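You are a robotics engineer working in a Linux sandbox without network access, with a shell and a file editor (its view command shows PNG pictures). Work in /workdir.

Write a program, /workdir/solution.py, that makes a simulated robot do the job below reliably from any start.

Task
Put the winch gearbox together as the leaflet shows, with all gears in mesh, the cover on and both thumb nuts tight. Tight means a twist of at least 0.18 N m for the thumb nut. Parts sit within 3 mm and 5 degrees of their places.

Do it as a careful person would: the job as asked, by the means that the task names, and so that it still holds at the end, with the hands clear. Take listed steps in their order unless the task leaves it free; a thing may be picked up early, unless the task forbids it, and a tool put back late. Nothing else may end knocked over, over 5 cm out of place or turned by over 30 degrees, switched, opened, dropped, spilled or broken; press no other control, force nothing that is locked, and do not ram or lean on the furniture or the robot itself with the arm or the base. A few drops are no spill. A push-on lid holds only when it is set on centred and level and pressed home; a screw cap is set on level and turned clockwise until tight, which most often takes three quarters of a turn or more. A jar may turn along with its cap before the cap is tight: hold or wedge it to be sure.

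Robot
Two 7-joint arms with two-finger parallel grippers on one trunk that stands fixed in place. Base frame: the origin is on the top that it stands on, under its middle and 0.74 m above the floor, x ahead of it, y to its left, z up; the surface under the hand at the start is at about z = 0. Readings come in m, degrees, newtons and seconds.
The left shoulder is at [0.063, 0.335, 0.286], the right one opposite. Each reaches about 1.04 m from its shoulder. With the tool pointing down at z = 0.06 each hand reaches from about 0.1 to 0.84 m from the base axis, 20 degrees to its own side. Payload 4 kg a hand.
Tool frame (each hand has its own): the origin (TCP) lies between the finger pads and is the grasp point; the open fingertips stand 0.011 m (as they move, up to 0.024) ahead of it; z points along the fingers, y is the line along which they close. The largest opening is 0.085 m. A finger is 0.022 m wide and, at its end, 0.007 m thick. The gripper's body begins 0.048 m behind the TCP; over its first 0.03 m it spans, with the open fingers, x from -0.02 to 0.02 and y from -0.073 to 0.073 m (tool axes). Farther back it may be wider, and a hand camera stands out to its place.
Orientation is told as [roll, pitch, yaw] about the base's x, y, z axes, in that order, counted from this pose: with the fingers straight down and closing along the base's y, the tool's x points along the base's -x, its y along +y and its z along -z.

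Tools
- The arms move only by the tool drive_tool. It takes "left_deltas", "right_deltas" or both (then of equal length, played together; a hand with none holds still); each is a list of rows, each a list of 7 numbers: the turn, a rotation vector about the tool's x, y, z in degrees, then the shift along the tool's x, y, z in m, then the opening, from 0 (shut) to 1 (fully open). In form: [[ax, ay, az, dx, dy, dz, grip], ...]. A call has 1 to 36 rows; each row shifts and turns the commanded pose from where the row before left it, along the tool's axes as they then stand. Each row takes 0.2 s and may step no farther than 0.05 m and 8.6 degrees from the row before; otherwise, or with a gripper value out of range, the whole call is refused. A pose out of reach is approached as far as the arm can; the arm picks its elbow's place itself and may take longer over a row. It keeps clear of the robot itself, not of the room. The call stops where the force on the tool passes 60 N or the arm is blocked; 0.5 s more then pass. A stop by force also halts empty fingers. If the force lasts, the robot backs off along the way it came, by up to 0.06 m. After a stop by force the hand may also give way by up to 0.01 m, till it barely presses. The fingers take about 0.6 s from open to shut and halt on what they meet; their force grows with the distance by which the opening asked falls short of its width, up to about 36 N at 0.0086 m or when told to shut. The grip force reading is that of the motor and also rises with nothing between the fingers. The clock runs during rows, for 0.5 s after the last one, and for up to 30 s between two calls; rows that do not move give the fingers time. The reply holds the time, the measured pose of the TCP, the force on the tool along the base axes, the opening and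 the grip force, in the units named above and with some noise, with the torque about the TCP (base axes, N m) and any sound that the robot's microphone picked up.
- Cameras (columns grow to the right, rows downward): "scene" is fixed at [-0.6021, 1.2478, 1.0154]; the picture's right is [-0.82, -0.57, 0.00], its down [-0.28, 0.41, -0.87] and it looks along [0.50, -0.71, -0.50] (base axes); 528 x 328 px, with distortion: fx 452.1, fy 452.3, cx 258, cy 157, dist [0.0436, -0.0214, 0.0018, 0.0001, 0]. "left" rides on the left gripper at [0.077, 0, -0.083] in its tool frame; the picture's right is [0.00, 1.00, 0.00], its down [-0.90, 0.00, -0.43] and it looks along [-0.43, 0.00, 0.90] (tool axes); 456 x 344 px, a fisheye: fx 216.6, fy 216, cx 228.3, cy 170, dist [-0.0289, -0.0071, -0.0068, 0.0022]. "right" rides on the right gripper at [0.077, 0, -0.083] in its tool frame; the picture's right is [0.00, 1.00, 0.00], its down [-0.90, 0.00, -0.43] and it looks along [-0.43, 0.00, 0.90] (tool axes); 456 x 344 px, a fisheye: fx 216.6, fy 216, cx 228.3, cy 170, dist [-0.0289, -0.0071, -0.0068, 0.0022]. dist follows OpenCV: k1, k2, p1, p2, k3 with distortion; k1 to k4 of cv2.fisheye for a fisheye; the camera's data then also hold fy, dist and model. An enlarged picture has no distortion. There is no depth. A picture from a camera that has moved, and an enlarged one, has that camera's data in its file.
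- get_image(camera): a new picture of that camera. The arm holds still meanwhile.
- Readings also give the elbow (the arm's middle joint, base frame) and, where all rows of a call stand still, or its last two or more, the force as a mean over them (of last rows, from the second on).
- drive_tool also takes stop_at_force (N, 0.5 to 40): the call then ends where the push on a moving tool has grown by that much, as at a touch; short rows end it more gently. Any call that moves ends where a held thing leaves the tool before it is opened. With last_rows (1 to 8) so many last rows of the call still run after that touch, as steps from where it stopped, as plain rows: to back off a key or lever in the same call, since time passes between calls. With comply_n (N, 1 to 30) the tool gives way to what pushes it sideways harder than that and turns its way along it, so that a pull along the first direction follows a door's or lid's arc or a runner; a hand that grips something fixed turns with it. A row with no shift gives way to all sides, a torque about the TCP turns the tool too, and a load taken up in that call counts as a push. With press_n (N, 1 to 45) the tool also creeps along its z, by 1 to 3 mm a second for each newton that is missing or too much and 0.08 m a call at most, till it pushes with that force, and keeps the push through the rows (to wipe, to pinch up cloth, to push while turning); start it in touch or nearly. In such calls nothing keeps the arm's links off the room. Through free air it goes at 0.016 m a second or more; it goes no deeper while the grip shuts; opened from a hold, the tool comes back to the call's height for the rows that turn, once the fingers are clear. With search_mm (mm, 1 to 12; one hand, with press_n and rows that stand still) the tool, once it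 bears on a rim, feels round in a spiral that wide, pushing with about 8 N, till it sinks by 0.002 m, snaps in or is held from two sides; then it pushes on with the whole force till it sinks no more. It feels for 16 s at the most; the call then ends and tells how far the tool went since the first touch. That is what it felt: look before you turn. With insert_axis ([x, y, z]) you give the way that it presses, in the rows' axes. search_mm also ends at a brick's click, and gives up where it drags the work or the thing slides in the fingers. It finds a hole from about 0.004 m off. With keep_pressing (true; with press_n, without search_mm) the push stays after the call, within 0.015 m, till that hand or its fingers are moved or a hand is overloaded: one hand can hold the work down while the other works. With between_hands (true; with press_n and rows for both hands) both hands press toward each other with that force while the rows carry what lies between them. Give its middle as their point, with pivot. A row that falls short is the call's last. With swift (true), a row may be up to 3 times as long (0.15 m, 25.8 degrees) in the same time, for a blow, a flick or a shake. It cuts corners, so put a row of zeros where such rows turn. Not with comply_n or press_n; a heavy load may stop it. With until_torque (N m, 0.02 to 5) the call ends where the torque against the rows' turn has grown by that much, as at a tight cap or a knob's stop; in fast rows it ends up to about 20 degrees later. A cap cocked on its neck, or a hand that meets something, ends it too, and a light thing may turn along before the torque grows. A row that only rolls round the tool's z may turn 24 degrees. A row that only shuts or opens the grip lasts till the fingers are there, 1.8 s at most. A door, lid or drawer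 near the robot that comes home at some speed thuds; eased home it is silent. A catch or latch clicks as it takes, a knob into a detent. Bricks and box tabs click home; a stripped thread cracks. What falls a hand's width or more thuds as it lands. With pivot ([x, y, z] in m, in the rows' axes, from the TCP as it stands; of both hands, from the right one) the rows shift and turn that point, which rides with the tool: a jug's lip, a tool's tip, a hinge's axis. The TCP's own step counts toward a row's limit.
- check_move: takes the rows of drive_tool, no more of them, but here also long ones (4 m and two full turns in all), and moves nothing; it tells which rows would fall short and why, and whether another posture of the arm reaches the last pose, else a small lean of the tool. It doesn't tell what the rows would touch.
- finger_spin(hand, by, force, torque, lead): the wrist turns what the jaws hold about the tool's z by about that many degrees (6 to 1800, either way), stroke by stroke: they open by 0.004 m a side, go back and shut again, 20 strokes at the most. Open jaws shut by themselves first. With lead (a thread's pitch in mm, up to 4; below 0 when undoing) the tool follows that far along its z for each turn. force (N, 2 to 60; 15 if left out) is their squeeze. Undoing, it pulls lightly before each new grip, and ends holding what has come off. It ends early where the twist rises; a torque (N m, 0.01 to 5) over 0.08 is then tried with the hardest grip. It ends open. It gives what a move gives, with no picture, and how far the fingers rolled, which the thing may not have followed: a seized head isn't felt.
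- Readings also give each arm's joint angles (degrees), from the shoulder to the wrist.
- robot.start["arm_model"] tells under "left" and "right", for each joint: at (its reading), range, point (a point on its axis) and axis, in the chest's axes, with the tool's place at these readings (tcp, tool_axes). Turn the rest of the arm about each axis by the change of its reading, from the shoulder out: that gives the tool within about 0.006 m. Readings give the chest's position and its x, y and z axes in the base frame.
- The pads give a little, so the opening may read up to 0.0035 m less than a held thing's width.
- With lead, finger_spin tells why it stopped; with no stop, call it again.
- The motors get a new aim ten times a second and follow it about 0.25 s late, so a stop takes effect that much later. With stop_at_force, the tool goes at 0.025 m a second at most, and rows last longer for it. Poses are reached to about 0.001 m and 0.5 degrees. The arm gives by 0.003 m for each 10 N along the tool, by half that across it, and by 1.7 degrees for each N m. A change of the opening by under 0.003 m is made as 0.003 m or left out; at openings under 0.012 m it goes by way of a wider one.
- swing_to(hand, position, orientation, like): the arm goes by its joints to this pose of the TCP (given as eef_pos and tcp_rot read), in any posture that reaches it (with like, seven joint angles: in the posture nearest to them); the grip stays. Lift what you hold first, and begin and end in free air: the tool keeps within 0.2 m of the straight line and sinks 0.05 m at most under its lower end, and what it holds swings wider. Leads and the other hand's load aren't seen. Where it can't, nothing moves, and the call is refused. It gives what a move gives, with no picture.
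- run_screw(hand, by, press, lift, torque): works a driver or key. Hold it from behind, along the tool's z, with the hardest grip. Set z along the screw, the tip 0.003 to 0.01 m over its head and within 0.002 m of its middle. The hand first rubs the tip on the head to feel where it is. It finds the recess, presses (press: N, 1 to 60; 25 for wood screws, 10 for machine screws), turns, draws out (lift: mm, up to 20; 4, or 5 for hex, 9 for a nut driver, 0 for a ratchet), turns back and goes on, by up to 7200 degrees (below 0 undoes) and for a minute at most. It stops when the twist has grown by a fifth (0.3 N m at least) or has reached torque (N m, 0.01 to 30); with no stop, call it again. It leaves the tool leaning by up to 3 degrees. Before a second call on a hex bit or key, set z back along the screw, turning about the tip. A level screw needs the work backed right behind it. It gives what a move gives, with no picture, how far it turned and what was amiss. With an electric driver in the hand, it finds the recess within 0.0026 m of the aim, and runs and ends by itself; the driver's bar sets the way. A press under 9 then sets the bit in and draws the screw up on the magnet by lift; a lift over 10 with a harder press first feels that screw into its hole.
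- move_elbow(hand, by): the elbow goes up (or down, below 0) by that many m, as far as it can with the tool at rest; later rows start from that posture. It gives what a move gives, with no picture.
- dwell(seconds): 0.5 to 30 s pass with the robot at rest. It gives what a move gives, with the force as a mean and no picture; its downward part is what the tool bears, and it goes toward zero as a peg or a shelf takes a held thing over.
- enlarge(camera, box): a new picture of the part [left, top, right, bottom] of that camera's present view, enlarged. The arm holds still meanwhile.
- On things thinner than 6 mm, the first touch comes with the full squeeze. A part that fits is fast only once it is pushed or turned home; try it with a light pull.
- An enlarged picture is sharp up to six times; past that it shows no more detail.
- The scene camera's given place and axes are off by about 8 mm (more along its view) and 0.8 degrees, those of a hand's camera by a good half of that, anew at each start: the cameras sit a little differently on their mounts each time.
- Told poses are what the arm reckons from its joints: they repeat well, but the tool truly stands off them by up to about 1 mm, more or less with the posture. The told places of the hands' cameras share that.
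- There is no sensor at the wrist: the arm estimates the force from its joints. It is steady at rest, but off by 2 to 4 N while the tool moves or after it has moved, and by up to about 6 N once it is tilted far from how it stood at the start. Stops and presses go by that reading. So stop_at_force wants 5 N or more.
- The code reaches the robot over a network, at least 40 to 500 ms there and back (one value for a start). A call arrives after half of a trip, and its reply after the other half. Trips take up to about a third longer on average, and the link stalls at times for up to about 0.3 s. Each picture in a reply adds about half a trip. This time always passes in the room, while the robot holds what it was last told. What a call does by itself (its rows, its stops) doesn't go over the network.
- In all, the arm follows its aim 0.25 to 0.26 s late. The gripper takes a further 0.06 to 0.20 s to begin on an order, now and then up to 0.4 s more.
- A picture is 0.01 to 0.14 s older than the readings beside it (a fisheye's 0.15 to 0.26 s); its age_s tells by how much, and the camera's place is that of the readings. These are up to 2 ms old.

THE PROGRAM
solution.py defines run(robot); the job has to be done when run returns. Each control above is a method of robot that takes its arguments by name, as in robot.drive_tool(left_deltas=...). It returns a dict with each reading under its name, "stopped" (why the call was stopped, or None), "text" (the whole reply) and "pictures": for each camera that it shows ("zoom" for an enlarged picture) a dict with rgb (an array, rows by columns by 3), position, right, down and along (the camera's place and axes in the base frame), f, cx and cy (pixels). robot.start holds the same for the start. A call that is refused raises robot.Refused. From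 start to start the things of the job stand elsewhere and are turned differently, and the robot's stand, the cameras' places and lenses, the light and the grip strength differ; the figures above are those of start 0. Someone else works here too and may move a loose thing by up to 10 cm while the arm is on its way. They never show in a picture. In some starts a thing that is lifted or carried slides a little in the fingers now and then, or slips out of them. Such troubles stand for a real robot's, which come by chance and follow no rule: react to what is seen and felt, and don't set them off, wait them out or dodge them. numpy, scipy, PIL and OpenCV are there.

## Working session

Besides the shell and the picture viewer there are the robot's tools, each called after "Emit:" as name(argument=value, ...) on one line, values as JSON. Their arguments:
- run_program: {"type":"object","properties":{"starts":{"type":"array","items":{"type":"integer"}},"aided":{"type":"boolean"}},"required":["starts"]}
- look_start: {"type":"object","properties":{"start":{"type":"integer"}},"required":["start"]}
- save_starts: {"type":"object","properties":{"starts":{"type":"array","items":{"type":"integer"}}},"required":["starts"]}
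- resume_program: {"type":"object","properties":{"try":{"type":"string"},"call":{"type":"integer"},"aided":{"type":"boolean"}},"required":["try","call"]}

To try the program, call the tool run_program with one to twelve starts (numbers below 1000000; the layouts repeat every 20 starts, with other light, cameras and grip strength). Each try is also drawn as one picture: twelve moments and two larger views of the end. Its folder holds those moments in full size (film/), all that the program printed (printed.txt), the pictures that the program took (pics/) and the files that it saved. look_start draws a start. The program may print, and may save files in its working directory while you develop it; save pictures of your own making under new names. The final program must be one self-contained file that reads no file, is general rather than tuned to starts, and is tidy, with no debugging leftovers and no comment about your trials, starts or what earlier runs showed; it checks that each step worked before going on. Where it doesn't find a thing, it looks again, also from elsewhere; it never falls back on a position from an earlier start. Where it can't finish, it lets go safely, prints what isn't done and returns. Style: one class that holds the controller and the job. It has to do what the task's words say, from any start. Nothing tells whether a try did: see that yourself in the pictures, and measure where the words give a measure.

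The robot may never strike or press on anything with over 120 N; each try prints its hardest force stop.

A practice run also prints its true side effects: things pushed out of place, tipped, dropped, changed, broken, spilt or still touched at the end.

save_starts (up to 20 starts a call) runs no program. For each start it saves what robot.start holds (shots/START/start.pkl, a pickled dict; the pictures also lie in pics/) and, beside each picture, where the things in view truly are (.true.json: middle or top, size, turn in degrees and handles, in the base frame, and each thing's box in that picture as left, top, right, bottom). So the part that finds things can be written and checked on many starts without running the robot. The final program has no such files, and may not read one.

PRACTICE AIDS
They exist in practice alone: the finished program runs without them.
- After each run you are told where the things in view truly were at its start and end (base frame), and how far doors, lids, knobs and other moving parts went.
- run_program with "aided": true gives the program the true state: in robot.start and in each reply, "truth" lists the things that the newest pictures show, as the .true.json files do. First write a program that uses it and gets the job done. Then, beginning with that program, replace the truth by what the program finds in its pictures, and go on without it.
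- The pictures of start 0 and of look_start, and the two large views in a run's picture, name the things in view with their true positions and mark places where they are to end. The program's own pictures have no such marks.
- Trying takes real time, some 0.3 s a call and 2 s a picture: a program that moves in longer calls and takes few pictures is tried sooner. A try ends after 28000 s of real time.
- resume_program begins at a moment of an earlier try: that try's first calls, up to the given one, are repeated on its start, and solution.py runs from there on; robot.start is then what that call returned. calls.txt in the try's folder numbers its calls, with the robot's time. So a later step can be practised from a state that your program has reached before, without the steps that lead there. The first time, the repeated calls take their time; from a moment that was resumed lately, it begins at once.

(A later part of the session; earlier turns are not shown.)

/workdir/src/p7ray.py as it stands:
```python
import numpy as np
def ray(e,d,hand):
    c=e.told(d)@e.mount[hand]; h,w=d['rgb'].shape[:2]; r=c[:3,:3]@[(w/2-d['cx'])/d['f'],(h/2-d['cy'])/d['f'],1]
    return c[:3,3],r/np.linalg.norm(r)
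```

```bash
cd /workdir; cat src/sheet.py; cat src/why.py; ls runs/032_start406 | head; nproc
```

```text
# per run: the last close picture of the open case, and the last picture of the closed one
import sys, glob, json, cv2, numpy as np
def red(p):
    i=cv2.imread(p).astype(int); return ((i[...,2]>1.8*i[...,1])&(i[...,2]>1.8*i[...,0])&(i[...,2]>60)).mean()
def tile(p,t,s=250):
    i=cv2.imread(p); k=s/max(i.shape[:2]); i=cv2.resize(i,None,fx=k,fy=k,interpolation=cv2.INTER_AREA); o=np.zeros((s,s,3),np.uint8); o[:i.shape[0],:i.shape[1]]=i[:s,:s]
    cv2.putText(o,t,(3,14),0,0.5,(0,255,255),1); return o
T=[]
for r in sys.argv[1:]:
    P=sorted(glob.glob(r+'/pics/*_zoom.png'),key=lambda p:int(p.split('/')[-1].split('_')[0])); R=[red(p) for p in P]
    n=[int(p.split('/')[-1].split('_')[0]) for p in P]
    gap=[k for k in range(40,len(P)-3) if min(R[k],R[k+1])>0.17]
    k=gap[0]
    j=k-1
    while j>7 and n[j]-n[j-7]==7 or n[j]-n[j-1]==1 and n[j-1]-n[j-2]==1 and n[j-2]-n[j-3]==1 and n[j-3]-n[j-4]==1:
        while n[j]-n[j-1]==1: j-=1
        j-=1
    T+=[tile(P[j-1],'%s #%d'%(r[-3:],n[j-1])),tile(P[j],'#%d'%n[j]),tile(P[-2],'end #%d'%n[-2])]
while len(T)%6: T.append(T[0]*0)
cv2.imwrite('/workdir/tmp/sheet.png',np.vstack([np.hstack(T[k:k+6]) for k in range(0,len(T),6)]))
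import sys,glob,cv2,numpy as np
from all import seq
s=125; rows=[]
for r in sorted(glob.glob(sys.argv[1])):
    P,n,G=seq(r); k=0; tiles=set()
    # survey tiles: taken from high up
    import json
    high=[json.load(open(p[:-4]+'.json'))['position'][2]>0.5 for p in P]
    for i in range(25,len(P)):
        if high[i] and not high[i-1]:
            j=i
            while j<len(P) and high[j]: j+=1
            T=[]
            for m in list(range(i-4,i))+list(range(j,min(j+2,len(P)))):
                im=cv2.imread(P[m]); f=s/max(im.shape[:2]); im=cv2.resize(im,None,fx=f,fy=f,interpolation=cv2.INTER_AREA); o=np.zeros((s,s,3),np.uint8); o[:im.shape[0],:im.shape[1]]=im[:s,:s]
                cv2.putText(o,'%s #%d%s'%(r[-3:],n[m],' after' if m>=j else ''),(3,12),0,0.4,(0,255,255),1); T.append(o)
            while len(T)<6: T.append(T[0]*0)
            rows.append(np.pad(np.hstack(T),((0,3),(0,12),(0,0)),constant_values=255))
if len(rows)%2: rows.append(rows[0]*0)
print(len(rows)); cv2.imwrite('/workdir/tmp/o.png',np.vstack([np.hstack(rows[k:k+2]) for k in range(0,len(rows),2)]))
calls.txt
film
film.png
pics
printed.txt
solution.py
2
```

```bash
cd /workdir; sed -n 340,424p solution.py
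```

```text
                          for height in (seat.entry + 3 * MM, seat.fall - 1.5 * MM))
            self.move(hand, over, goal, stride=2.5 * MM, stop_at_force=10)
            short = self.tool(hand)[2, 3] - goal[2, 3] - 1.5 * MM
            if short < max(0.4 * seat.entry, 3.5 * MM) or not self.holding():
                self.let_go(hand, gap)
                return
            if seat.kind in ('planet', 'sun') and short < 0.02:
                twist += 0.3 * 2 * np.pi / self.shapes[seat.kind].teeth
            else:
                nudges += 1
            self.move(hand, pose((seat.hover - seat.fall - short) * UP) @ self.tool(hand), stride=5 * MM)
        self.rise(hand)

    def come_over(self, seat, azimuth):
        """Carry the held part over its seat, and look for the case anew if it has been moved."""
        hand = self.hold.hand
        for _ in range(4):
            self.use(hand)
            height = max(0.088 - seat.place[2], seat.hover)
            arrived = self.travel(hand, self.setting(seat, azimuth, height))
            if not (self.in_hand() and self.held_square()):
                return False
            if arrived and self.check_case(hand, seat, 0.02):
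                goal = self.setting(seat, azimuth, height)
                if np.linalg.norm(goal[:3, 3] - self.tool(hand)[:3, 3]) > 4 * MM:
                    self.move(hand, goal)
                return True
            if arrived:
                self.use(OTHER[hand])
                self.find_case([self.overview(OTHER[hand], self.case[1, 3])])
        self.use(hand)
        return False

    def line_up(self, seat, azimuth, twist):
        """Hold the part just over its seat, by the pictures of both; whether they still show both."""
        hand = self.hold.hand
        for _ in range(3):
            self.move(hand, self.setting(seat, azimuth, seat.hover, twist), stride=0.01)
            if not (self.in_hand() and self.held_square() and self.check_case(hand, seat, 5 * MM)):
                return False
            if np.linalg.norm((self.setting(seat, azimuth, 0, twist) - self.tool(hand))[:2, 3]) < 1.5 * MM:
                break
        return True

    def setting(self, seat, azimuth, height=0.0, twist=0.0):
        """The tool pose near that azimuth that holds the part in mesh, so high over its seat."""
        wanted = azimuth - heading(self.case) + heading(FLIP @ self.hold.at)
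        if seat.kind in ('planet', 'sun', 'cover'):
            wanted += wrap(self.mesh(seat) + twist - wanted, 2 * np.pi / self.shapes[seat.kind].teeth)
        return self.case @ pose(seat.place + height * UP, wanted * UP) @ np.linalg.inv(self.hold.at)

    def mesh(self, seat):
        """The turn in the case at which a gear's teeth, or the cover's ears, go in."""
        if seat.kind == 'cover':
            return np.pi / 2
        teeth, phases = self.shapes[seat.kind].teeth, []
        for mate in self.seats[:1] if seat.kind == 'planet' else self.seats[1:4]:
            pin = (seat if seat.kind == 'planet' else mate).place
            toward = np.arctan2(pin[1], pin[0])
            if seat.kind == 'planet':
                passed = (toward - heading(mate.at)) * self.shapes['ring'].teeth
            else:
                passed = (heading(mate.at) - toward - np.pi) * self.shapes['planet'].teeth
            phases.append(toward * teeth - passed - np.pi)
        return np.angle(np.exp(1j * np.array(phases)).sum()) / teeth

    def seated(self, hand, seat):
        """Look whether a part sits in its seat, and note how the gears stand now."""
        at = self.inspect(hand, seat)
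        if at is None:
            return False
        seat.at = pose(seat.place, heading(at) * UP)
        case, shape = self.shapes['case'], self.shapes[seat.kind]
        if seat.kind == 'cover':
            seat.at = pose(seat.place, np.pi / 2 * UP)
            case.points = np.vstack([case.points, carry(seat.at, shape.points)])
            case.tangents = np.vstack([case.tangents, shape.tangents @ seat.at[:3, :3].T])
        if seat.kind != 'nut':
            solids = shape.solids.copy()
            solids[:, :2] = carry(seat.at, solids[:, :3] * [1, 1, 0])[:, :2]
            solids[:, 4:] += seat.place[2]
            case.solids = np.vstack([case.solids, solids])
        if seat.kind == 'planet':
            view = self.look(hand, carry(self.case, 0.044 * UP), 0.068)
            view.blockers.append((self.case, self.shapes['case'].solids))
```

```bash
cd /workdir; sed -n 700,1050p solution.py
```

```text
    def bare_floor(self, view):
        """Which cells of the bench show the colour of the mat or, on the board, that of the board."""
        pixels, _ = self.project(view, self.grid)
        colour = cv2.blur(sample(view.image, pixels), (2, 2))
        seen = colour.min(2) > 2.9
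        shade = colour.mean(2)
        tint = colour - shade[..., None]
        out = self.distance('board', local(self.board, self.grid.reshape(-1, 3) - UP)).reshape(seen.shape)
        bare = np.zeros_like(seen)
        for swatch, where in (((out > 0.02) & (out < 0.1), out > -0.012), (out < -0.01, out < 0.015)):
            if (swatch & seen).any():
                off = np.linalg.norm(tint - np.median(tint[swatch & seen], 0), axis=2)
                bare |= where & seen & (off < 0.1) & (np.abs(shade - np.median(shade[swatch & seen])) < 0.8)
        return bare

    def claim(self, kind, at):
        """Strike a known thing from the map, and work out how far each cell lies from the rest."""
        points = local(at, (self.grid + (at[2, 3] + 0.01) * UP).reshape(-1, 3))
        self.bare |= self.distance(kind, points).reshape(self.bare.shape) < (0.02 if kind == 'case' else 0.011)
        clutter = cv2.morphologyEx(np.uint8(~self.bare), cv2.MORPH_OPEN, disc(2))
        outside, inside = (cv2.distanceTransform(mask, cv2.DIST_L2, 3) for mask in (1 - clutter, clutter))
        self.room = (outside - inside) * 3 * MM

    def circles(self, view, radius, z):
        """Where a view from above shows circles of about that radius."""
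        field = cv2.GaussianBlur(cv2.pyrDown(view.field), (0, 0), 1.2)
        size = radius * view.f / (self.camera(view)[2, 3] - z) / 2
        kernel = np.zeros((2 * round(size) + 3,) * 2 + (2,), np.float32)
        rim = polar(1, around(200))[:, :2]
        kernel[tuple(np.round(size * rim[:, ::-1] + len(kernel) // 2).astype(int).T)] = doubled(rim)
        strength = sum(cv2.filter2D(field[..., k], -1, kernel[..., k], borderType=cv2.BORDER_CONSTANT) for k in (0, 1))
        return self.peaks(view, strength, 3, 25, 0.4 * strength.max(), z)

    def tangles(self, view):
        """Where a view from above shows a small knot of edges in all directions."""
        field = cv2.pyrDown(view.field)
        spread = cv2.GaussianBlur(np.linalg.norm(field, axis=2), (0, 0), 6.5)
        strength = spread - np.linalg.norm(cv2.GaussianBlur(field, (0, 0), 6.5), axis=2)
        strength[strength < cv2.dilate(strength, disc(6))] = 0
        return self.peaks(view, strength, 60, 15, np.median(spread) + 0.15, 0.02)

    def blots(self, view):
        """Where a view from above shows a small dark patch."""
        shade = cv2.pyrDown(view.image).mean(2).clip(3)
        strength = cv2.GaussianBlur(shade, (0, 0), 18) - cv2.GaussianBlur(shade, (0, 0), 6)
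        strength[strength < cv2.dilate(strength, disc(6))] = 0
        return self.peaks(view, strength, 20, 15, 0.35, 0.02)

    def peaks(self, view, strength, count, spacing, least, z):
        spots = []
        for _ in range(count):
            _, value, _, pixel = cv2.minMaxLoc(strength)
            if value > least:
                cv2.circle(strength, pixel, spacing, -1, -1)
                spots.append(self.on_plane(view, 2 * np.array(pixel), z))
        return spots

    def examine(self, hand, part, tries):
        """Look at a loose part from two sides, others at each try, to learn what it is and how it lies."""
        middle, views = carry(part.at, self.shapes[part.kind].middle), []
        for side in (-1, 1):
            self.look_over(hand, middle, (side * 50 + 20 * np.sin(2 * tries)) * DEG, 0.23, 0.02)
            views.append(self.look(hand, middle, self.shapes[part.kind].radius + 0.03))
        kind, at, score = part.kind, part.at, 0.0
        trials = [(kind, (0, 7, 14, 21)), (kind, TILTS[2:4])]
        if kind in SMALL:
            trials = [(kind, TILTS[:3]), *product(SMALL, (TILTS[:7], TILTS[7:]))]
        for k, (other, tilts) in enumerate(trials):
            if k == 1 and score > 0.72:
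                break
            fits = [self.recognise(other, views, middle, tilts, (0.018, 0.018))]
            if other in SMALL and fits[0][1] > 0.25:
                fits += self.both_faces(other, fits[0][0], views)
            for found, better in fits:
                if better > score and self.plausible(other, found) and self.all_round(other, found, views):
                    kind, at, score = other, found, better
        if score < (0.55 - 0.025 * tries if kind in SMALL else 0.45):
            self.forget(part)
            return False
        if tilt(at) < 5 * DEG:
            z = min((0, BOARD), key=lambda z: abs(z - at[2, 3]))
            if abs(z - at[2, 3]) < 3 * MM:
                at = self.fit(kind, pose((*at[:2, 3], z), heading(at) * UP), views, LEVEL)
        part.kind, part.at, part.score, part.sure = kind, at, score, True
        self.claim(kind, at)
        return True

    def plausible(self, kind, at):
        """Whether a loose part can lie like that: on the bench or on the work, and not in a taken seat."""
        inside = -self.distance('board', local(self.board, [at[:3, 3] - UP]))[0]
        floor = BOARD * (inside > self.shapes[kind].radius)
        middle = self.shapes[kind].middle
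        taken = any(np.linalg.norm(carry(self.case, seat.place + middle) - carry(at, middle)) < 0.015
                    for seat in self.seats if seat.at is not None and seat.kind in SMALL)
        ceiling = 0.11 if inside > 0 else BOARD * (inside > -self.shapes[kind].radius) + 5 * MM
        return floor - 3.5 * MM < self.lowest(kind, at) < ceiling and not taken

    def forget(self, part):
        self.loose = [other for other in self.loose if other is not part]

    def holding(self):
        """Whether the fingers are still kept apart by the part."""
        if self.hold and not -5 * MM < self.now[self.hold.hand + '_finger_gap'] - self.hold.grip[1] < 3 * MM:
            self.hold = None
        return bool(self.hold)

    def in_hand(self):
        """Measure how the part sits in the fingers; whether it is still there."""
        if not self.holding():
            return False
        hold, shape = self.hold, self.shapes[self.hold.kind]
        tool = self.tool(hold.hand)
        at = tool @ hold.at
        views = [self.look(hold.hand, carry(at, shape.middle), shape.radius + 0.01)]
        views += [self.look(hold.hand, carry(at, (x, y, top)), 0.022) for x, y, *_, top in shape.solids if x]
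        pads = tool @ pose((TIP - 5 * MM) * UP)
        slack = [4 * MM, MM, 2 * MM, 2 * DEG, 5 * DEG, 5 * DEG]

        def swung(about, angles):
            return [pads @ pose(turn=np.multiply(about, angle * DEG)) @ np.linalg.inv(pads) @ at for angle in angles]

        def tried(guesses, span, margin):
            return *self.best(hold.kind, guesses, views, span, slack, pads), margin

        # That the part has slid along the fingers, or swung between them, must show by a margin.
        sags = swung((1, 0, 0), (-8, -4, 0, 4, 8) if hold.kind == 'ring' else [0])
        fits = [tried([pose(slid * MM * tool[:3, 2]) @ sag for sag in sags], 3 * MM, 0.05 * (slid > 0))
                for slid in (0, 3, 6)]
        if fits[0][1] < 0.45:
            guesses = [guess for one in swung((0, 1, 0), range(-40, 41, 10)) for guess in self.turned(hold.kind, one)]
            fits.append(tried(guesses, (0.01, 0.008), 0.1))
        found, score, _ = max(fits, key=lambda one: one[1] - one[2])
        if not self.holding():
            return False
        if score > 0.35:
            hold.at = np.linalg.inv(tool) @ found
        return True

    def held_square(self):
        """Whether the part is held by its proper grip, along the fingers."""
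        proper = self.hold.grip[1] == self.shapes[self.hold.kind].grips[0][1]
        return proper and tilt(FLIP @ self.hold.at) < 15 * DEG

    # ---------------------------------------------------------------- pictures

    @staticmethod
    def told(picture):
        u, _, vt = np.linalg.svd(np.stack([picture['right'], picture['down'], picture['along']], 1))
        return pose(picture['position'], u @ vt)

    def picture(self, hand, middle, radius):
        """An enlarged picture of a round patch."""
        lens, camera = self.lens[hand], self.tool(hand) @ self.fixing[hand] @ self.mount[hand]
        rays = unit(local(camera, middle + polar(radius, around(16))))
        angle = np.arccos(rays[:, 2:])
        bent = angle * np.polyval([*lens['dist'][::-1], 1], np.minimum(angle, 1.3) ** 2)
        pixels = unit(rays[:, :2]) * bent * [lens['f'], lens['fy']] + [lens['cx'], lens['cy']]
        size = np.array(lens['rgb'].shape[1::-1])
        low = np.clip(pixels.min(0), 0, size - 24)
        high = np.clip(pixels.max(0), low + 24, size)
        self.now = {**self.now, **self.robot.enlarge(camera=hand, box=[int(edge) for edge in (*low, *high)])}
        return self.now['pictures']['zoom']

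    def look(self, hand, middle, radius):
        picture = self.picture(hand, middle, radius)
        view = self.view(hand, self.told(picture), np.log(picture['rgb'].astype(np.float32) + 20),
                         picture['f'], (picture['cx'], picture['cy']))
        half = self.now[hand + '_finger_gap'] / 2
        fingers = [(x, side * (half + out), 0, radius, -0.08, z) for side in (-1, 1) for x in (-0.007, 0, 0.007)
                   for out, radius, z in ((0.004, 0.0055, TIP), (0.012, 0.009, -0.005), (0.022, 0.013, -0.025))]
        view.blockers.append((self.tool(hand), np.array(fingers)))
        return view

    def look_over(self, hand, point, swing, z, out=0.0):
        """Bring the camera over a point, on the side that lies so far round from straight out."""
        azimuth = self.bearing(hand, pose(point)) + swing
        place = np.array([*point[:2], z]) + polar(out, azimuth)
        place[0] = max(place[0], 0.2)
        tools = [pointing_down(place + rise * UP, azimuth) for rise in np.arange(0, 0.2, 0.02)]
        clear = [tool for tool in tools if self.clear_aloft(hand, tool)]
        self.travel(hand, (clear or tools[-1:])[0])

    def mosaic(self, hand, tiles, y, nearest, size=0.7 * MM):
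        """Join enlarged pictures taken from one place into a view straight down."""
        told = self.told(tiles[0])
        down = pointing_down(told[:3, 3], -np.pi / 2)
        f, centre = told[2, 3] / size, np.array([y + 0.43 - told[1, 3], 0.58 - told[0, 3]]) / size
        extent = (round(0.86 / size), round((0.58 - nearest) / size))
        total = np.zeros((*extent[::-1], 4), np.float32)
        for tile in tiles:
            lens = np.array([[tile['f'], 0, tile['cx']], [0, tile['f'], tile['cy']], [0, 0, 1]])
            warp = (np.array([[f, 0, centre[0]], [0, f, centre[1]], [0, 0, 1]])
                    @ down[:3, :3].T @ self.told(tile)[:3, :3] @ np.linalg.inv(lens))
            fades = [np.minimum(np.arange(n), np.arange(n)[::-1]).clip(0, 40) / 40 for n in tile['rgb'].shape[:2]]
            weight = np.outer(*fades)[..., None].astype(np.float32) ** 2
            image = np.log(tile['rgb'].astype(np.float32) + 20)
            patch = cv2.warpPerspective(np.dstack([image * weight, weight]), warp, extent)
            shared = (patch[::4, ::4, 3] > 0.1) & (total[::4, ::4, 3] > 0.1)
            if shared.any():
                old, new = total[::4, ::4][shared], patch[::4, ::4][shared]
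                patch[..., :3] += np.median(old[:, :3] / old[:, 3:] - new[:, :3] / new[:, 3:], 0) * patch[..., 3:]
            total += patch
        view = self.view(hand, told, total[..., :3] / (total[..., 3:] + 1e-9), f, centre)
        view.swivel = np.linalg.inv(told) @ down
        rim = cv2.dilate(np.uint8(total[..., 3] < 1e-4), disc(5)) > 0
        view.field[rim] = view.tensor[rim] = 0
        return view

    @staticmethod
    def view(hand, told, image, f, centre):
        """A picture, in logarithms of its colours, with the strength and direction of its edges."""
        xx = yy = xy = 0
        for channel in cv2.split(image):
            soft = cv2.GaussianBlur(channel, (0, 0), 0.8)
            gx, gy = cv2.Sobel(soft, cv2.CV_32F, 1, 0), cv2.Sobel(soft, cv2.CV_32F, 0, 1)
            xx, yy, xy = xx + gx * gx, yy + gy * gy, xy + gx * gy
        grain = max(8 * float(np.median((xx + yy)[::3, ::3])), 0.02)
        return Record(hand=hand, told=told, swivel=np.eye(4), f=f, centre=np.array(centre, float), image=image,
                      grain=grain, tensor=cv2.merge([xx, 2 * xy, yy]), blockers=[], coarse={},
                      field=cv2.merge([xx - yy, 2 * xy]) / (xx + yy + grain)[..., None])

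    def camera(self, view):
        return view.told @ self.mount[view.hand] @ view.swivel

    def project(self, view, points):
        seen = local(self.camera(view), points)
        return view.centre + view.f * seen[..., :2] / seen[..., 2:], seen[..., 2]

    @staticmethod
    def rays(view, pixels):
        """The lines of sight of pixels, in the axes of the camera on its mount."""
        flat = (pixels - view.centre) / view.f
        return np.concatenate([flat, np.ones_like(flat[..., :1])], -1) @ view.swivel[:3, :3].T

    def on_plane(self, view, pixel, z):
        camera = view.told @ self.mount[view.hand]
        ray = camera[:3, :3] @ self.rays(view, pixel)
        return camera[:3, 3] + ray * (z - camera[2, 3]) / ray[2]

    # ---------------------------------------------------------------- fitting shapes to pictures

    @staticmethod
    def hidden(points, eye, solids, inset=0.4 * MM):
        """Which points have one of the tubes between them and the eye."""
        x, y, inner, outer, bottom, top = solids.T[:, :, None]
        dx, dy, dz = (eye - points).T
        a, b = ((z - points[:, 2]) / (dz + 1e-9) for z in (bottom + inset, top - inset))
        first, last = np.maximum(np.minimum(a, b), 0), np.minimum(np.maximum(a, b), 1)
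        ox, oy = points[:, 0] - x, points[:, 1] - y
        nearest = np.clip(-(ox * dx + oy * dy) / (dx * dx + dy * dy + 1e-12), first, last)
        least, one, two = ((ox + t * dx) ** 2 + (oy + t * dy) ** 2 for t in (nearest, first, last))
        through = (np.maximum(one, two) < (inner + inset) ** 2) & (inner > 0)
        return ((first < last) & (least < (outer - inset) ** 2) & ~through).any(0)

    def edges(self, kind, at, view, blocked=True):
        """A shape's edges as a view would show them: points, pixels, normals and depths."""
        shape, eye = self.shapes[kind], self.camera(view)[:3, 3]
        seen_from = local(at, eye)
        points, tangents = [shape.points], [shape.tangents]
        for x, y, _, radius, bottom, top in shape.walls:
            dx, dy = seen_from[0] - x, seen_from[1] - y
            if np.hypot(dx, dy) > radius + 0.15 * abs(seen_from[2]):
                angles = np.arctan2(dy, dx) + np.array([[-1], [1]]) * np.arccos(radius / np.hypot(dx, dy))
                outline = polar(radius, angles, np.arange(bottom + shape.step / 2, top, shape.step)).reshape(-1, 3)
                points.append(outline + [x, y, 0])
                tangents.append(np.broadcast_to(UP, outline.shape))
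        points, tangents = np.vstack(points), np.vstack(tangents)
        keep = ~self.hidden(points, seen_from, shape.solids)
        points, placed = points[keep], carry(at, points[keep])
        pixels, depth = self.project(view, placed)
        along = self.project(view, carry(at, points + tangents[keep] * MM))[0] - pixels
        keep = ((depth > 0.02) & (pixels > 3).all(1) & (pixels < np.array(view.field.shape[1::-1]) - 4).all(1)
                & (np.linalg.norm(along, axis=1) * depth / view.f > 0.3 * MM))
        for frame, solids in view.blockers if blocked else ():
            keep &= ~self.hidden(local(frame, placed), local(frame, eye), solids)
        return points[keep], pixels[keep], unit(along[keep])[:, ::-1] * [1, -1], depth[keep]

    def score(self, kind, at, views):
        """How well the pictures' edges run along those of a shape, from 0 to 1."""
        total, count = 0.0, 0.1 * len(self.shapes[kind].points) * len(views)
        seen = 0
        for view in views:
            _, pixels, normals, _ = self.edges(kind, at, view)
            if len(pixels):
                total += (sample(view.field, pixels[None])[0] * doubled(normals)).sum()
                seen += len(pixels)
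        return float(total / max(seen, count))

    def all_round(self, kind, at, views):
        """Whether a shape's edges show in every direction, which the straight edge of another thing can't mimic."""
        weakest = 0.0
        for view in views:
            _, pixels, normals, _ = self.edges(kind, at, view)
            if len(pixels):
                agreement = (sample(view.field, pixels[None])[0] * doubled(normals)).sum(1)
                weights = 1.001 + doubled(normals) @ polar(1, around(12))[:, :2].T
                weakest += (agreement @ weights / weights.sum(0)).min() / len(views)
        return weakest > 0.18

    def match(self, kind, at, view, reach):
        """For points on a shape's edges, the planes of sight through the nearest edges in a view."""
        points, pixels, normals, depth = self.edges(kind, at, view)
        if len(points) == 0:
            return points, points, depth, depth
        size = np.median(depth) / view.f
        span = max(reach / size, 1.5)
        steps = np.arange(-int(span) - 2, int(span) + 3)
        xx, xy, yy = sample(view.tensor, pixels[:, None] + normals[:, None] * steps[:, None]).transpose(2, 0, 1)
        nx, ny = normals.T[:, :, None]
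        across = np.maximum(xx * nx * nx + xy * nx * ny + yy * ny * ny, 0)
        slope = np.sqrt(across)
        clean = np.maximum(2 * across - xx - yy, 0) / (xx + yy + view.grain)
        before, here, after = slope[:, :-2], slope[:, 1:-1], slope[:, 2:]
        weight = clean[:, 1:-1] * (here >= before) * (here > after)
        pick = np.arange(len(points)), (weight * np.sqrt(here) * np.exp(-(steps[1:-1] / span) ** 2)).argmax(1)
        between = 0.5 * (before - after)[pick] / ((before - 2 * here + after)[pick] - 1e-9)
        found = pixels + normals * (steps[1:-1][pick[1]] + between.clip(-0.5, 0.5))[:, None]
        planes = unit(np.cross(self.rays(view, found), self.rays(view, found + normals[:, ::-1] * [1, -1])))
        return points, planes, weight[pick], np.full(len(points), max(size, 0.2 * MM))

    def adjust(self, at, views, matches, reach, slack, moved, pivot=None):
        """One robust step of a pose toward its matches; a slack of twelve moves the mount too."""
        slack = np.pad(slack, (0, 12 - len(slack)))
        pivot = pose(at[:3, 3]) if pivot is None else pivot
        rows, errors = [], []
        for view, (points, planes, _, _) in zip(views, matches):
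            camera = view.told @ self.mount[view.hand]
            seen, about = local(camera, carry(at, points)), local(pivot, carry(at, points))
            normals = planes @ camera[:3, :3].T @ pivot[:3, :3]
            rows.append(np.hstack([normals, np.cross(about, normals), -planes, np.cross(planes, seen)]))
            errors.append((planes * seen).sum(1))
        rows, errors = np.vstack(rows) * slack, np.concatenate(errors)
        weights, sizes = (np.concatenate([match[k] for match in matches]) for k in (2, 3))
        step = np.zeros(12)
        for _ in range(4):
            misfit = (errors + rows @ step) / np.maximum(0.4 * reach, 0.6 * sizes)
            weighted = rows.T * (0.3 * weights / (1 + misfit ** 2) / sizes ** 2)
            step = -np.linalg.solve(weighted @ rows + np.eye(12), weighted @ errors + moved)
        moved += step
        step *= slack
        self.mount[views[0].hand] = self.mount[views[0].hand] @ pose(step[6:9], step[9:])
        return pivot @ pose(step[:3], step[3:6]) @ np.linalg.inv(pivot) @ at

    def fit(self, kind, at, views, slack, pivot=None):
        moved = np.zeros(12)
        for reach in np.geomspace(1.6 * self.shapes[kind].step, 0.5 * MM, 6):
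            matches = [self.match(kind, at, view, reach) for view in views]
            at = self.adjust(at, views, matches, reach, slack, moved, pivot)
        return at
```

```bash
cd /workdir; python3 src/sheet.py runs/032_start400 runs/032_start403 runs/032_start406 runs/032_start411 runs/032_start415; cd src; python3 why.py '../runs/032_*'; cat p17.py
```

```text
16
from pp import *
import p7ray
os.environ['Q']='1'
e,view,n=session('032_start419',(0.342,-0.15)); e.board=pose((0.312,-0.15,0),UP*heading(e.case))
P,n,G=seq('/workdir/runs/032_start419'); at=dict(zip(n,P))
for a,b in ((146,148),(181,183),(217,219),(254,256),(323,326)):
    for hand in SIDE:
        V=[view(a,hand),view(b,hand)]; A,B=(p7ray.ray(e,pic(at[k]),hand) for k in (a,b))
        M=sum(np.eye(3)-np.outer(r,r) for _,r in (A,B)); mid=np.linalg.solve(M,sum((np.eye(3)-np.outer(r,r))@o for o,r in (A,B)))
        for tilts in ((0,7,14,21),TILTS[2:4]):
            f,s=e.recognise('ring',V,mid,tilts,(0.018,0.018))
            print(a,hand,'aim',np.round(mid,3),tilts,'%.2f tilt %.0f'%(s,tilt(f)/DEG),np.round(carry(f,e.shapes['ring'].middle),3),'low %.1f'%(e.lowest('ring',f)/MM),e.plausible('ring',f),e.all_round('ring',f,V),flush=True)
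```

```bash
cd /workdir; sed -n 1050,1365p solution.py
```

```text
    def search(self, kind, guesses, views, span, keep):
        """The best of some guesses near one place, each slid about by a span (level, upright)."""
        step, middle = self.shapes[kind].step, carry(guesses[0], self.shapes[kind].middle)
        wide, high = (np.arange(-count, count + 1) * step for count in np.round(np.append(span, 0)[:2] / step / [1, 2]))
        shifts = np.stack(np.meshgrid(wide, wide, 2 * high, indexing='ij'), -1).reshape(len(wide), -1, 3)
        totals, counts = np.zeros((len(guesses), *shifts.shape[:2])), np.ones(len(guesses))
        for view in views:
            centre, depth = self.project(view, middle)
            zoom = min(round(max(depth, 0.05) / view.f / step, 2), 1.0)
            if zoom not in view.coarse:
                small = cv2.resize(view.field, None, fx=zoom, fy=zoom, interpolation=cv2.INTER_AREA)
                view.coarse[zoom] = cv2.GaussianBlur(small, (0, 0), 0.6)
            slides = (self.project(view, middle + shifts)[0] - centre) * zoom
            half = min(int(np.abs(slides).max()) + 1, 50)
            padded = np.pad(view.coarse[zoom], ((half, half + 1), (half, half + 1), (0, 0)))
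            windows = np.lib.stride_tricks.sliding_window_view(padded, (2 * half + 1, 2 * half + 1, 2))[:, :, 0]
            for k, at in enumerate(guesses):
                _, pixels, normals, _ = self.edges(kind, at, view, blocked=len(guesses) < 10)
                x, y = ((pixels + 0.5) * zoom).astype(int).T
                patches = windows[y, x].reshape(len(x), (2 * half + 1) ** 2, 2)
                agreement = (patches @ doubled(normals)[:, :, None]).sum(0)
                totals[k] += sample(agreement.reshape(2 * half + 1, -1), slides + half)
                counts[k] += len(x)
        totals = totals.reshape(len(guesses), -1)
        order = np.argsort(-totals.max(1) / np.sqrt(counts))[:keep]
        return [pose(shifts.reshape(-1, 3)[totals[k].argmax()]) @ guesses[k] for k in order]

    def best(self, kind, guesses, views, span, slack, pivot=None):
        """The pose that fits best, starting from some guesses, with its score."""
        fits = [self.fit(kind, at, views, slack, pivot) for at in self.search(kind, guesses, views, span, 4)]
        return max(((at, self.score(kind, at, views)) for at in fits), key=lambda one: one[1])

    def turned(self, kind, at):
        """A pose in all turns about its axis that look different."""
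        shape = self.shapes[kind]
        return [at @ spin(angle / max(shape.teeth, 1)) for angle in around(shape.phases)]

    def recognise(self, kind, views, point, tilts, span, depth=4 * MM):
        """The best pose of a part whose middle is near a point, with its score."""
        shape = self.shapes[kind]
        guesses = [pose(point, polar(angle * DEG, toward)) @ pose(-shape.middle) for angle in tilts
                   for toward in around(max(1, round(24 * np.sin(angle * DEG))))]
        if shape.teeth:
            guesses = self.search(kind, guesses, views, span, 8 if kind in SMALL else 4)
            guesses, span = [guess for at in guesses for guess in self.turned(kind, at)], 2 * shape.step
        return self.best(kind, guesses, views, span, [4 * MM, 4 * MM, depth] + [10 * DEG] * 3)

    def both_faces(self, kind, at, views):
        """The best poses near a rough one, with either face of the part's rim up."""
        *_, low, high = self.shapes[kind].grips[-1]
        rim = pose((low + high) / 2 * UP)
        leans = [np.eye(4)] + [pose(turn=turn) for turn in polar(9 * DEG, around(6))]
        faces = ([guess for one in leans for guess in self.turned(kind, at @ rim @ one @ face @ np.linalg.inv(rim))]
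                 for face in (np.eye(4), FLIP))
        return [self.best(kind, guesses, views, 2.5 * MM, [4 * MM] * 3 + [10 * DEG] * 3) for guesses in faces]

    # ---------------------------------------------------------------- planning

    def distance(self, kind, points):
        """About how far points, in a shape's own frame, lie outside it."""
        shape = self.shapes[kind]
        gaps = (np.abs(points * [1, 1, 0]) + points * UP - shape.slab).max(1) if shape.slab is not None else np.inf
        for x, y, inner, outer, bottom, top in shape.solids:
            radius = np.hypot(points[:, 0] - x, points[:, 1] - y)
            bore = inner - radius if inner > 0.01 else -1
            gaps = np.minimum(gaps, np.maximum(np.maximum(radius - outer, bore),
                                               np.maximum(points[:, 2] - top, bottom - points[:, 2])))
        return gaps

    def lowest(self, kind, at):
        return carry(at, self.shapes[kind].points)[:, 2].min()

    def cells(self, points):
        return (points[:, 1::-1] - self.grid[0, 0, 1::-1]) / (3 * MM)

    def clutter_gap(self, points):
        """How far points keep from the other things on the bench, taken as the taller the broader."""
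        room = sample(self.room, self.cells(points).clip(0, np.array(self.room.shape[::-1]) - 1)[None])[0]
        height = np.clip(0.065 + 3 * (-room - 0.03), 0.065, 0.28)
        return np.maximum(room, points[:, 2] - height).min()

    @staticmethod
    def hull(gap):
        """Points on the outside of the gripper and its camera, in the tool's frame."""
        pads = [(x, side * (gap / 2 + out), z) for x in np.linspace(-0.011, 0.011, 5) for side in (-1, 1)
                for z, thick in ((TIP, 0.007), (0.016, 0.0075), (0.008, 0.0085), (-0.004, 0.013), (-0.015, 0.02))
                for out in (-0.005, 0, thick)]
        links = product((-0.014, 0, 0.014), (-gap / 2 - 0.03, gap / 2 + 0.03), [-0.03])
        body = product((-0.02, 0.02), np.linspace(-0.073, 0.073, 11), (-0.048, -0.078))
        camera = product(np.linspace(0.045, 0.105, 6), np.linspace(-0.025, 0.025, 5), (-0.068, -0.11))
        wrist = product((-0.085, 0.085), (-0.045, 0.045), (-0.15, -0.2))
        return np.array([*pads, *links, *body, *camera, *wrist])

    def arm(self, hand, tools):
        """The way from the shoulder to the wrist."""
        return tools[..., :3, 3] - WRIST * tools[..., :3, 2] - self.shoulder[hand]

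    def bearing(self, hand, tools):
        x, y, _ = self.arm(hand, tools).T
        return np.arctan2(y, x)

    def wind(self, hand, tools):
        """How far the wrist is turned from having its camera point away from the shoulder."""
        return wrap(heading(tools @ FLIP) - self.bearing(hand, tools))

    def strain(self, hand, tools):
        """How awkward poses are for an arm; infinite where they are plainly out of reach."""
        arm, wind, leaning = self.arm(hand, tools), np.abs(self.wind(hand, tools)), tilt(tools @ FLIP)
        reach, mast, other = (np.linalg.norm(way, axis=-1) for way in (
            arm, (arm + self.shoulder[hand])[..., :2], self.arm(OTHER[hand], tools)[..., :2]))
        squeeze = np.minimum(mast - 0.15, other - 0.2)
        cost = ((wind / (110 * DEG)) ** 2 + (leaning / (35 * DEG)) ** 2 + np.maximum(0.28 - reach, 0) / 0.03
                + np.maximum(reach - 0.5, 0) / 0.2 + np.maximum(0.04 - squeeze, 0) / 0.04)
        within = (reach > 0.255) & (reach < 0.71) & (squeeze > 0) & (wind < 165 * DEG) & (leaning < 59 * DEG)
        return np.where(within, cost, np.inf)

    def costs(self, hand, options):
        """What options cost an arm; those that are much like a grasp that has failed cost more."""
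        tools = np.reshape([option.tool for option in options], (-1, 4, 4))
        alike = sum(np.abs((tools - tool) * [1, 1, 1, 15]).max((1, 2)) < 0.35 for tool in self.failed)
        return self.strain(hand, tools) + 5 * alike + [option.cost for option in options]

    def crowding(self, tool, gap, part):
        """A cost for how near the gripper comes to things; the part to be taken may be close."""
        points = carry(tool, self.hull(gap))
        things = [('case', self.case), ('board', self.board)]
        things += [(other.kind, other.at) for other in self.loose
                   if other is not part and other.score > 0.33 and np.linalg.norm((other.at - tool)[:3, 3]) < 0.25]
        gaps = np.array([self.distance(kind, local(at, points)).min() for kind, at in things])
        own = self.distance(part.kind, local(part.at, points)).min() if part else 1
        firm = np.append(gaps, [points[:, 2].min(), own])
        loose = np.append(gaps, max(self.clutter_gap(points), -0.01))
        return 20 * np.maximum(1.5 - firm / MM, 0).sum() + 3 * (np.maximum(1 - loose / 0.008, 0) ** 2).sum()

    def choose(self, hand, options, part=None):
        """The cheapest option that keeps clear of things and that the arm can reach."""
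        queue = [(cost, k, False) for k, cost in enumerate(self.costs(hand, options))]
        heapq.heapify(queue)
        refused = []
        while queue and queue[0][0] < 60 and len(refused) < 20:
            cost, k, weighed = heapq.heappop(queue)
            tool = options[k].tool
            if not weighed:
                heapq.heappush(queue, (cost + self.crowding(tool, options[k].gap, part), k, True))
            elif not any(np.abs(tool - other).max() < 0.1 for other in refused):
                if self.reachable(hand, tool):
                    return options[k]
                refused.append(tool)
        return None

    def grasps(self, part):
        """Ways to take a part; one that is not along its axis costs setting it down again."""
        shape, options, azimuths = self.shapes[part.kind], [], around(36)
        turns = part.at @ np.array([spin(azimuth) for azimuth in azimuths])
        ears = 3 * np.cos(azimuths) ** 2 * (part.kind == 'cover')
        for grip, angle in product(shape.grips, np.arange(-17, 19) * 10 * DEG):
            offset, width, low, high = grip
            turn = pose((0, offset, (low + high) / 2), (0, angle, 0)) @ FLIP
            possible = tilt(turns @ turn @ FLIP) < 51 * DEG
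            square = width == shape.grips[0][1] and abs(angle) < 11 * DEG
            cost = abs(angle) / (10 * DEG) if square else 4 + 2 * (angle / (60 * DEG)) ** 2 + (angle > 35 * DEG)
            contact = np.outer(np.linspace(-0.5, 0.5, 9) * (high - low), turn[2, :3])
            shifts = product(np.array([0] if square else [0, -4, 4, -8, 8]) * MM,
                             (high - low) / 2 - np.array([2.5, 4, 0.5]) * MM)
            for k, (aside, depth) in enumerate(shifts if possible.any() else ()):
                x, _, z = (contact - [aside, 0, depth]).T
                slight = max(0.65 - ((np.abs(x) < 9.5 * MM) & (z < -0.5 * MM)).mean(), 0)
                tools = turns[possible] @ turn @ pose((aside, 0, depth - TIP))
                options += [Record(cost=cost + 0.1 * k + 4 * slight + extra, grip=grip, gap=width + 0.015, tool=tool)
                            for tool, extra in zip(tools, ears[possible])]
        return options

    def effort(self, hand, part, seat):
        """Roughly how hard it is for this arm to take a part and bring it to its seat."""
        over = pointing_down(carry(self.case, seat.place) + 0.04 * UP, 0)
        take = self.costs(hand, self.grasps(part)).min(initial=20)
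        return take + min(self.strain(hand, over), 3) - 2 * SIDE[hand] * part.at[1, 3]

    def standings(self, gap, taken):
        """Ways to set the held part down clear of things: so that it drops upright, or else flat on its side."""
        hand, kind = self.hold.hand, self.hold.kind
        spots = carry(self.board, [(x, y, BOARD + 0.01) for x in np.arange(-0.12, 0.121, 0.02)
                                   for y in np.arange(-0.36, 0.361, 0.02)])
        radius = self.shapes[kind].radius
        free = np.minimum(-self.distance('board', local(self.board, spots - UP)) + 0.01,
                          sample(self.room, self.cells(spots)[None])[0])
        for thing, at in [('case', self.case)] + [(part.kind, part.at) for part in self.loose]:
            free = np.minimum(free, self.distance(thing, local(at, spots)))
        for spot in taken:
            free = np.minimum(free, np.linalg.norm(spots - spot, axis=1) - 0.05)
        reach = np.linalg.norm(spots[:, :2] - self.shoulder[hand][:2], axis=1)
        costs = (np.maximum(radius + 0.04 - free, 0) / 0.01 + np.maximum(np.abs(reach - 0.42) - 0.12, 0) / 0.02
                 + np.linalg.norm(spots[:, :2] - self.tool(hand)[:2, 3], axis=1) / 0.2)
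        options, hull = [], self.hull(gap)
        for k, azimuth, limit in product([k for k in np.argsort(costs)[:16] if free[k] > radius + 0.005],
                                         around(12), np.array([58, 51, 44, 37, 33, 29]) * DEG):
            tool = spin(azimuth) @ np.linalg.inv(self.hold.at)
            rest = max(tilt(tool @ FLIP) - limit, 0)
            rest = max(rest, 90 * DEG) if rest > 60 * DEG else rest
            tool = pose(turn=-unit(lean(tool @ FLIP)) * rest) @ tool
            at = tool @ self.hold.at
            bottom = self.lowest(kind, at)
            drop = max(bottom + 2 * MM - carry(tool, hull)[:, 2].min(), 0)
            middle = carry(at, self.shapes[kind].middle)
            place = [*(spots[k] - middle)[:2], BOARD + drop - bottom]
            cost = costs[k] + rest / (8 * DEG) + max(rest - 90 * DEG, 0) / (3 * DEG) + drop / (2 * MM)
            options.append(Record(cost=cost, gap=gap, drop=drop, tool=pose(place) @ tool))
        return options

    # ---------------------------------------------------------------- moving

    def tool(self, hand):
        roll, pitch, yaw = np.radians(self.now[hand + '_tcp_rot'])
        return (pose(self.now[hand + '_eef_pos'], yaw * UP) @ pose(turn=(0, pitch, 0))
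                @ pose(turn=(roll, 0, 0)) @ spin(np.pi) @ FLIP)

    def drive(self, hand, rows, **guard):
        """Play rows with the present opening; whether they ran to their end."""
        for first in range(0, len(rows), 36):
            deltas = [[*map(float, row), float(self.grip[hand])] for row in rows[first:first + 36]]
            self.now = self.robot.drive_tool(**{hand + '_deltas': deltas}, **guard)
            if self.now['stopped']:
                return False
        return True

    def between(self, hand, start, goal, stride, turn):
        """Poses on a straight way, with the wrist turning the way that does not wind it up."""
        swing = (self.wind(hand, goal) - self.wind(hand, start)
                 + wrap(self.bearing(hand, goal) - self.bearing(hand, start)))
        shift, leaning = goal[:3, 3] - start[:3, 3], lean(goal @ FLIP) - lean(start @ FLIP)
        count = int(max(np.linalg.norm(shift) / stride, (abs(swing) + np.linalg.norm(leaning)) / turn)) + 1
        first = start @ FLIP
        return [pointing_down(first[:3, 3] + t * shift, heading(first) + t * swing, lean(first) + t * leaning)
                for t in np.arange(1, count + 1) / count]

    def rows(self, hand, stations, stride, turn=8 * DEG, rest=1):
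        rows, last = [], self.tool(hand)
        for station in stations:
            for tool in self.between(hand, last, station, stride, turn):
                step, last = np.linalg.inv(last) @ tool, tool
                rows.append([*cv2.Rodrigues(step[:3, :3])[0].ravel() / DEG, *step[:3, 3]])
            rows += [[0] * 6] * rest
        return rows

    def move(self, hand, *stations, stride=0.035, **guard):
        return self.drive(hand, self.rows(hand, stations, stride) + [[0] * 6], **guard)

    def clear_aloft(self, hand, tool):
        return (np.linalg.norm(self.arm(hand, tool)) > 0.255
                and self.clutter_gap(carry(tool, self.hull(self.grip[hand] * OPENING))) > 0.02)

    def route(self, hand, goal):
        """Stations up, across and down to a goal, no higher than the things and the arm call for."""
        for height in np.arange(CARRY, 0.36, 0.04):
            up, over = (pose(max(height - tool[2, 3], 0) * UP) @ tool for tool in (self.tool(hand), goal))
            if all(self.clear_aloft(hand, tool) for tool in self.between(hand, up, over, 0.04, 25 * DEG)[:-1]):
                break
        return [station for station, end in ((up, self.tool(hand)), (over, goal)) if station[2, 3] > end[2, 3]] + [goal]

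    def reachable(self, hand, goal):
        """Whether the arm can get to a pose, and straight up from there."""
        lifted = pose(max(CARRY - goal[2, 3], 0) * UP) @ goal
        rows = self.rows(hand, self.route(hand, goal @ pose(-0.045 * UP)) + [goal, lifted], 0.08, 30 * DEG, 0)
        reply = self.robot.check_move(**{hand + '_deltas': [[*map(float, row), 1.0] for row in rows[:36]]})
        return not any('fall short' in key for key in reply)

    def travel(self, hand, goal):
        """Go to a pose in free air; whether the tool got there."""
        for _ in range(2):
            if not self.move(hand, *self.route(hand, goal)) and self.hold:
                return False
            if np.abs(self.tool(hand) - goal)[:3].max(0) @ [0.05, 0.05, 0.05, 1] < 0.006:
                return True
        return False

    def rise(self, hand, back=0.0):
        """Go up to the carrying height, first drawing the fingers back by so much."""
        clear = self.tool(hand) @ pose(-back * UP)
        self.move(hand, clear, pose(max(CARRY - clear[2, 3], 0) * UP) @ clear, stride=0.012)

    def fingers(self, hand, gap):
        self.grip[hand] = min(gap / OPENING, 1.0)
        self.drive(hand, [[0] * 6])

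    def let_go(self, hand, gap):
        self.fingers(hand, gap)
        self.hold = None
        self.rise(hand, 0.022)

    def unwind(self, hand):
        """Lift the tool a little and turn the wrist's last joint to the middle of its range."""
        model = self.robot.start['arm_model'][hand]
        turn = -self.now[hand + '_joint angles'][6] * np.sign(np.dot(model['axis'][6], model['tool_axes'][2]))
        self.drive(hand, [[0, 0, 0, 0, 0, -0.025]] * 2 + [[0, 0, turn / 10, 0, 0, 0]] * 10 + [[0] * 6])

    def park(self, hand):
        """Bring an arm to its side of the bench, and there into its plain posture."""
        rest = pointing_down((0.33, SIDE[hand] * 0.53, 0.33), 0)
        if np.linalg.norm(self.tool(hand)[:3, 3] - rest[:3, 3]) > 0.02:
            self.travel(hand, rest)
        if np.abs(np.subtract(self.now[hand + '_joint angles'], POSTURE)).max() > 35:
            with suppress(self.robot.Refused):
                self.now = self.robot.swing_to(hand=hand, position=rest[:3, 3].tolist(),
                                               orientation=[0, 0, 180], like=POSTURE)

    def use(self, hand):
        """Clear the bench for one arm, and untwist that arm if it has wound itself up."""
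        self.park(OTHER[hand])
        if not self.hold and abs(self.now[hand + '_joint angles'][2]) > 80:
            self.park(hand)


def run(robot):
    GearboxFitter(robot).work()
```

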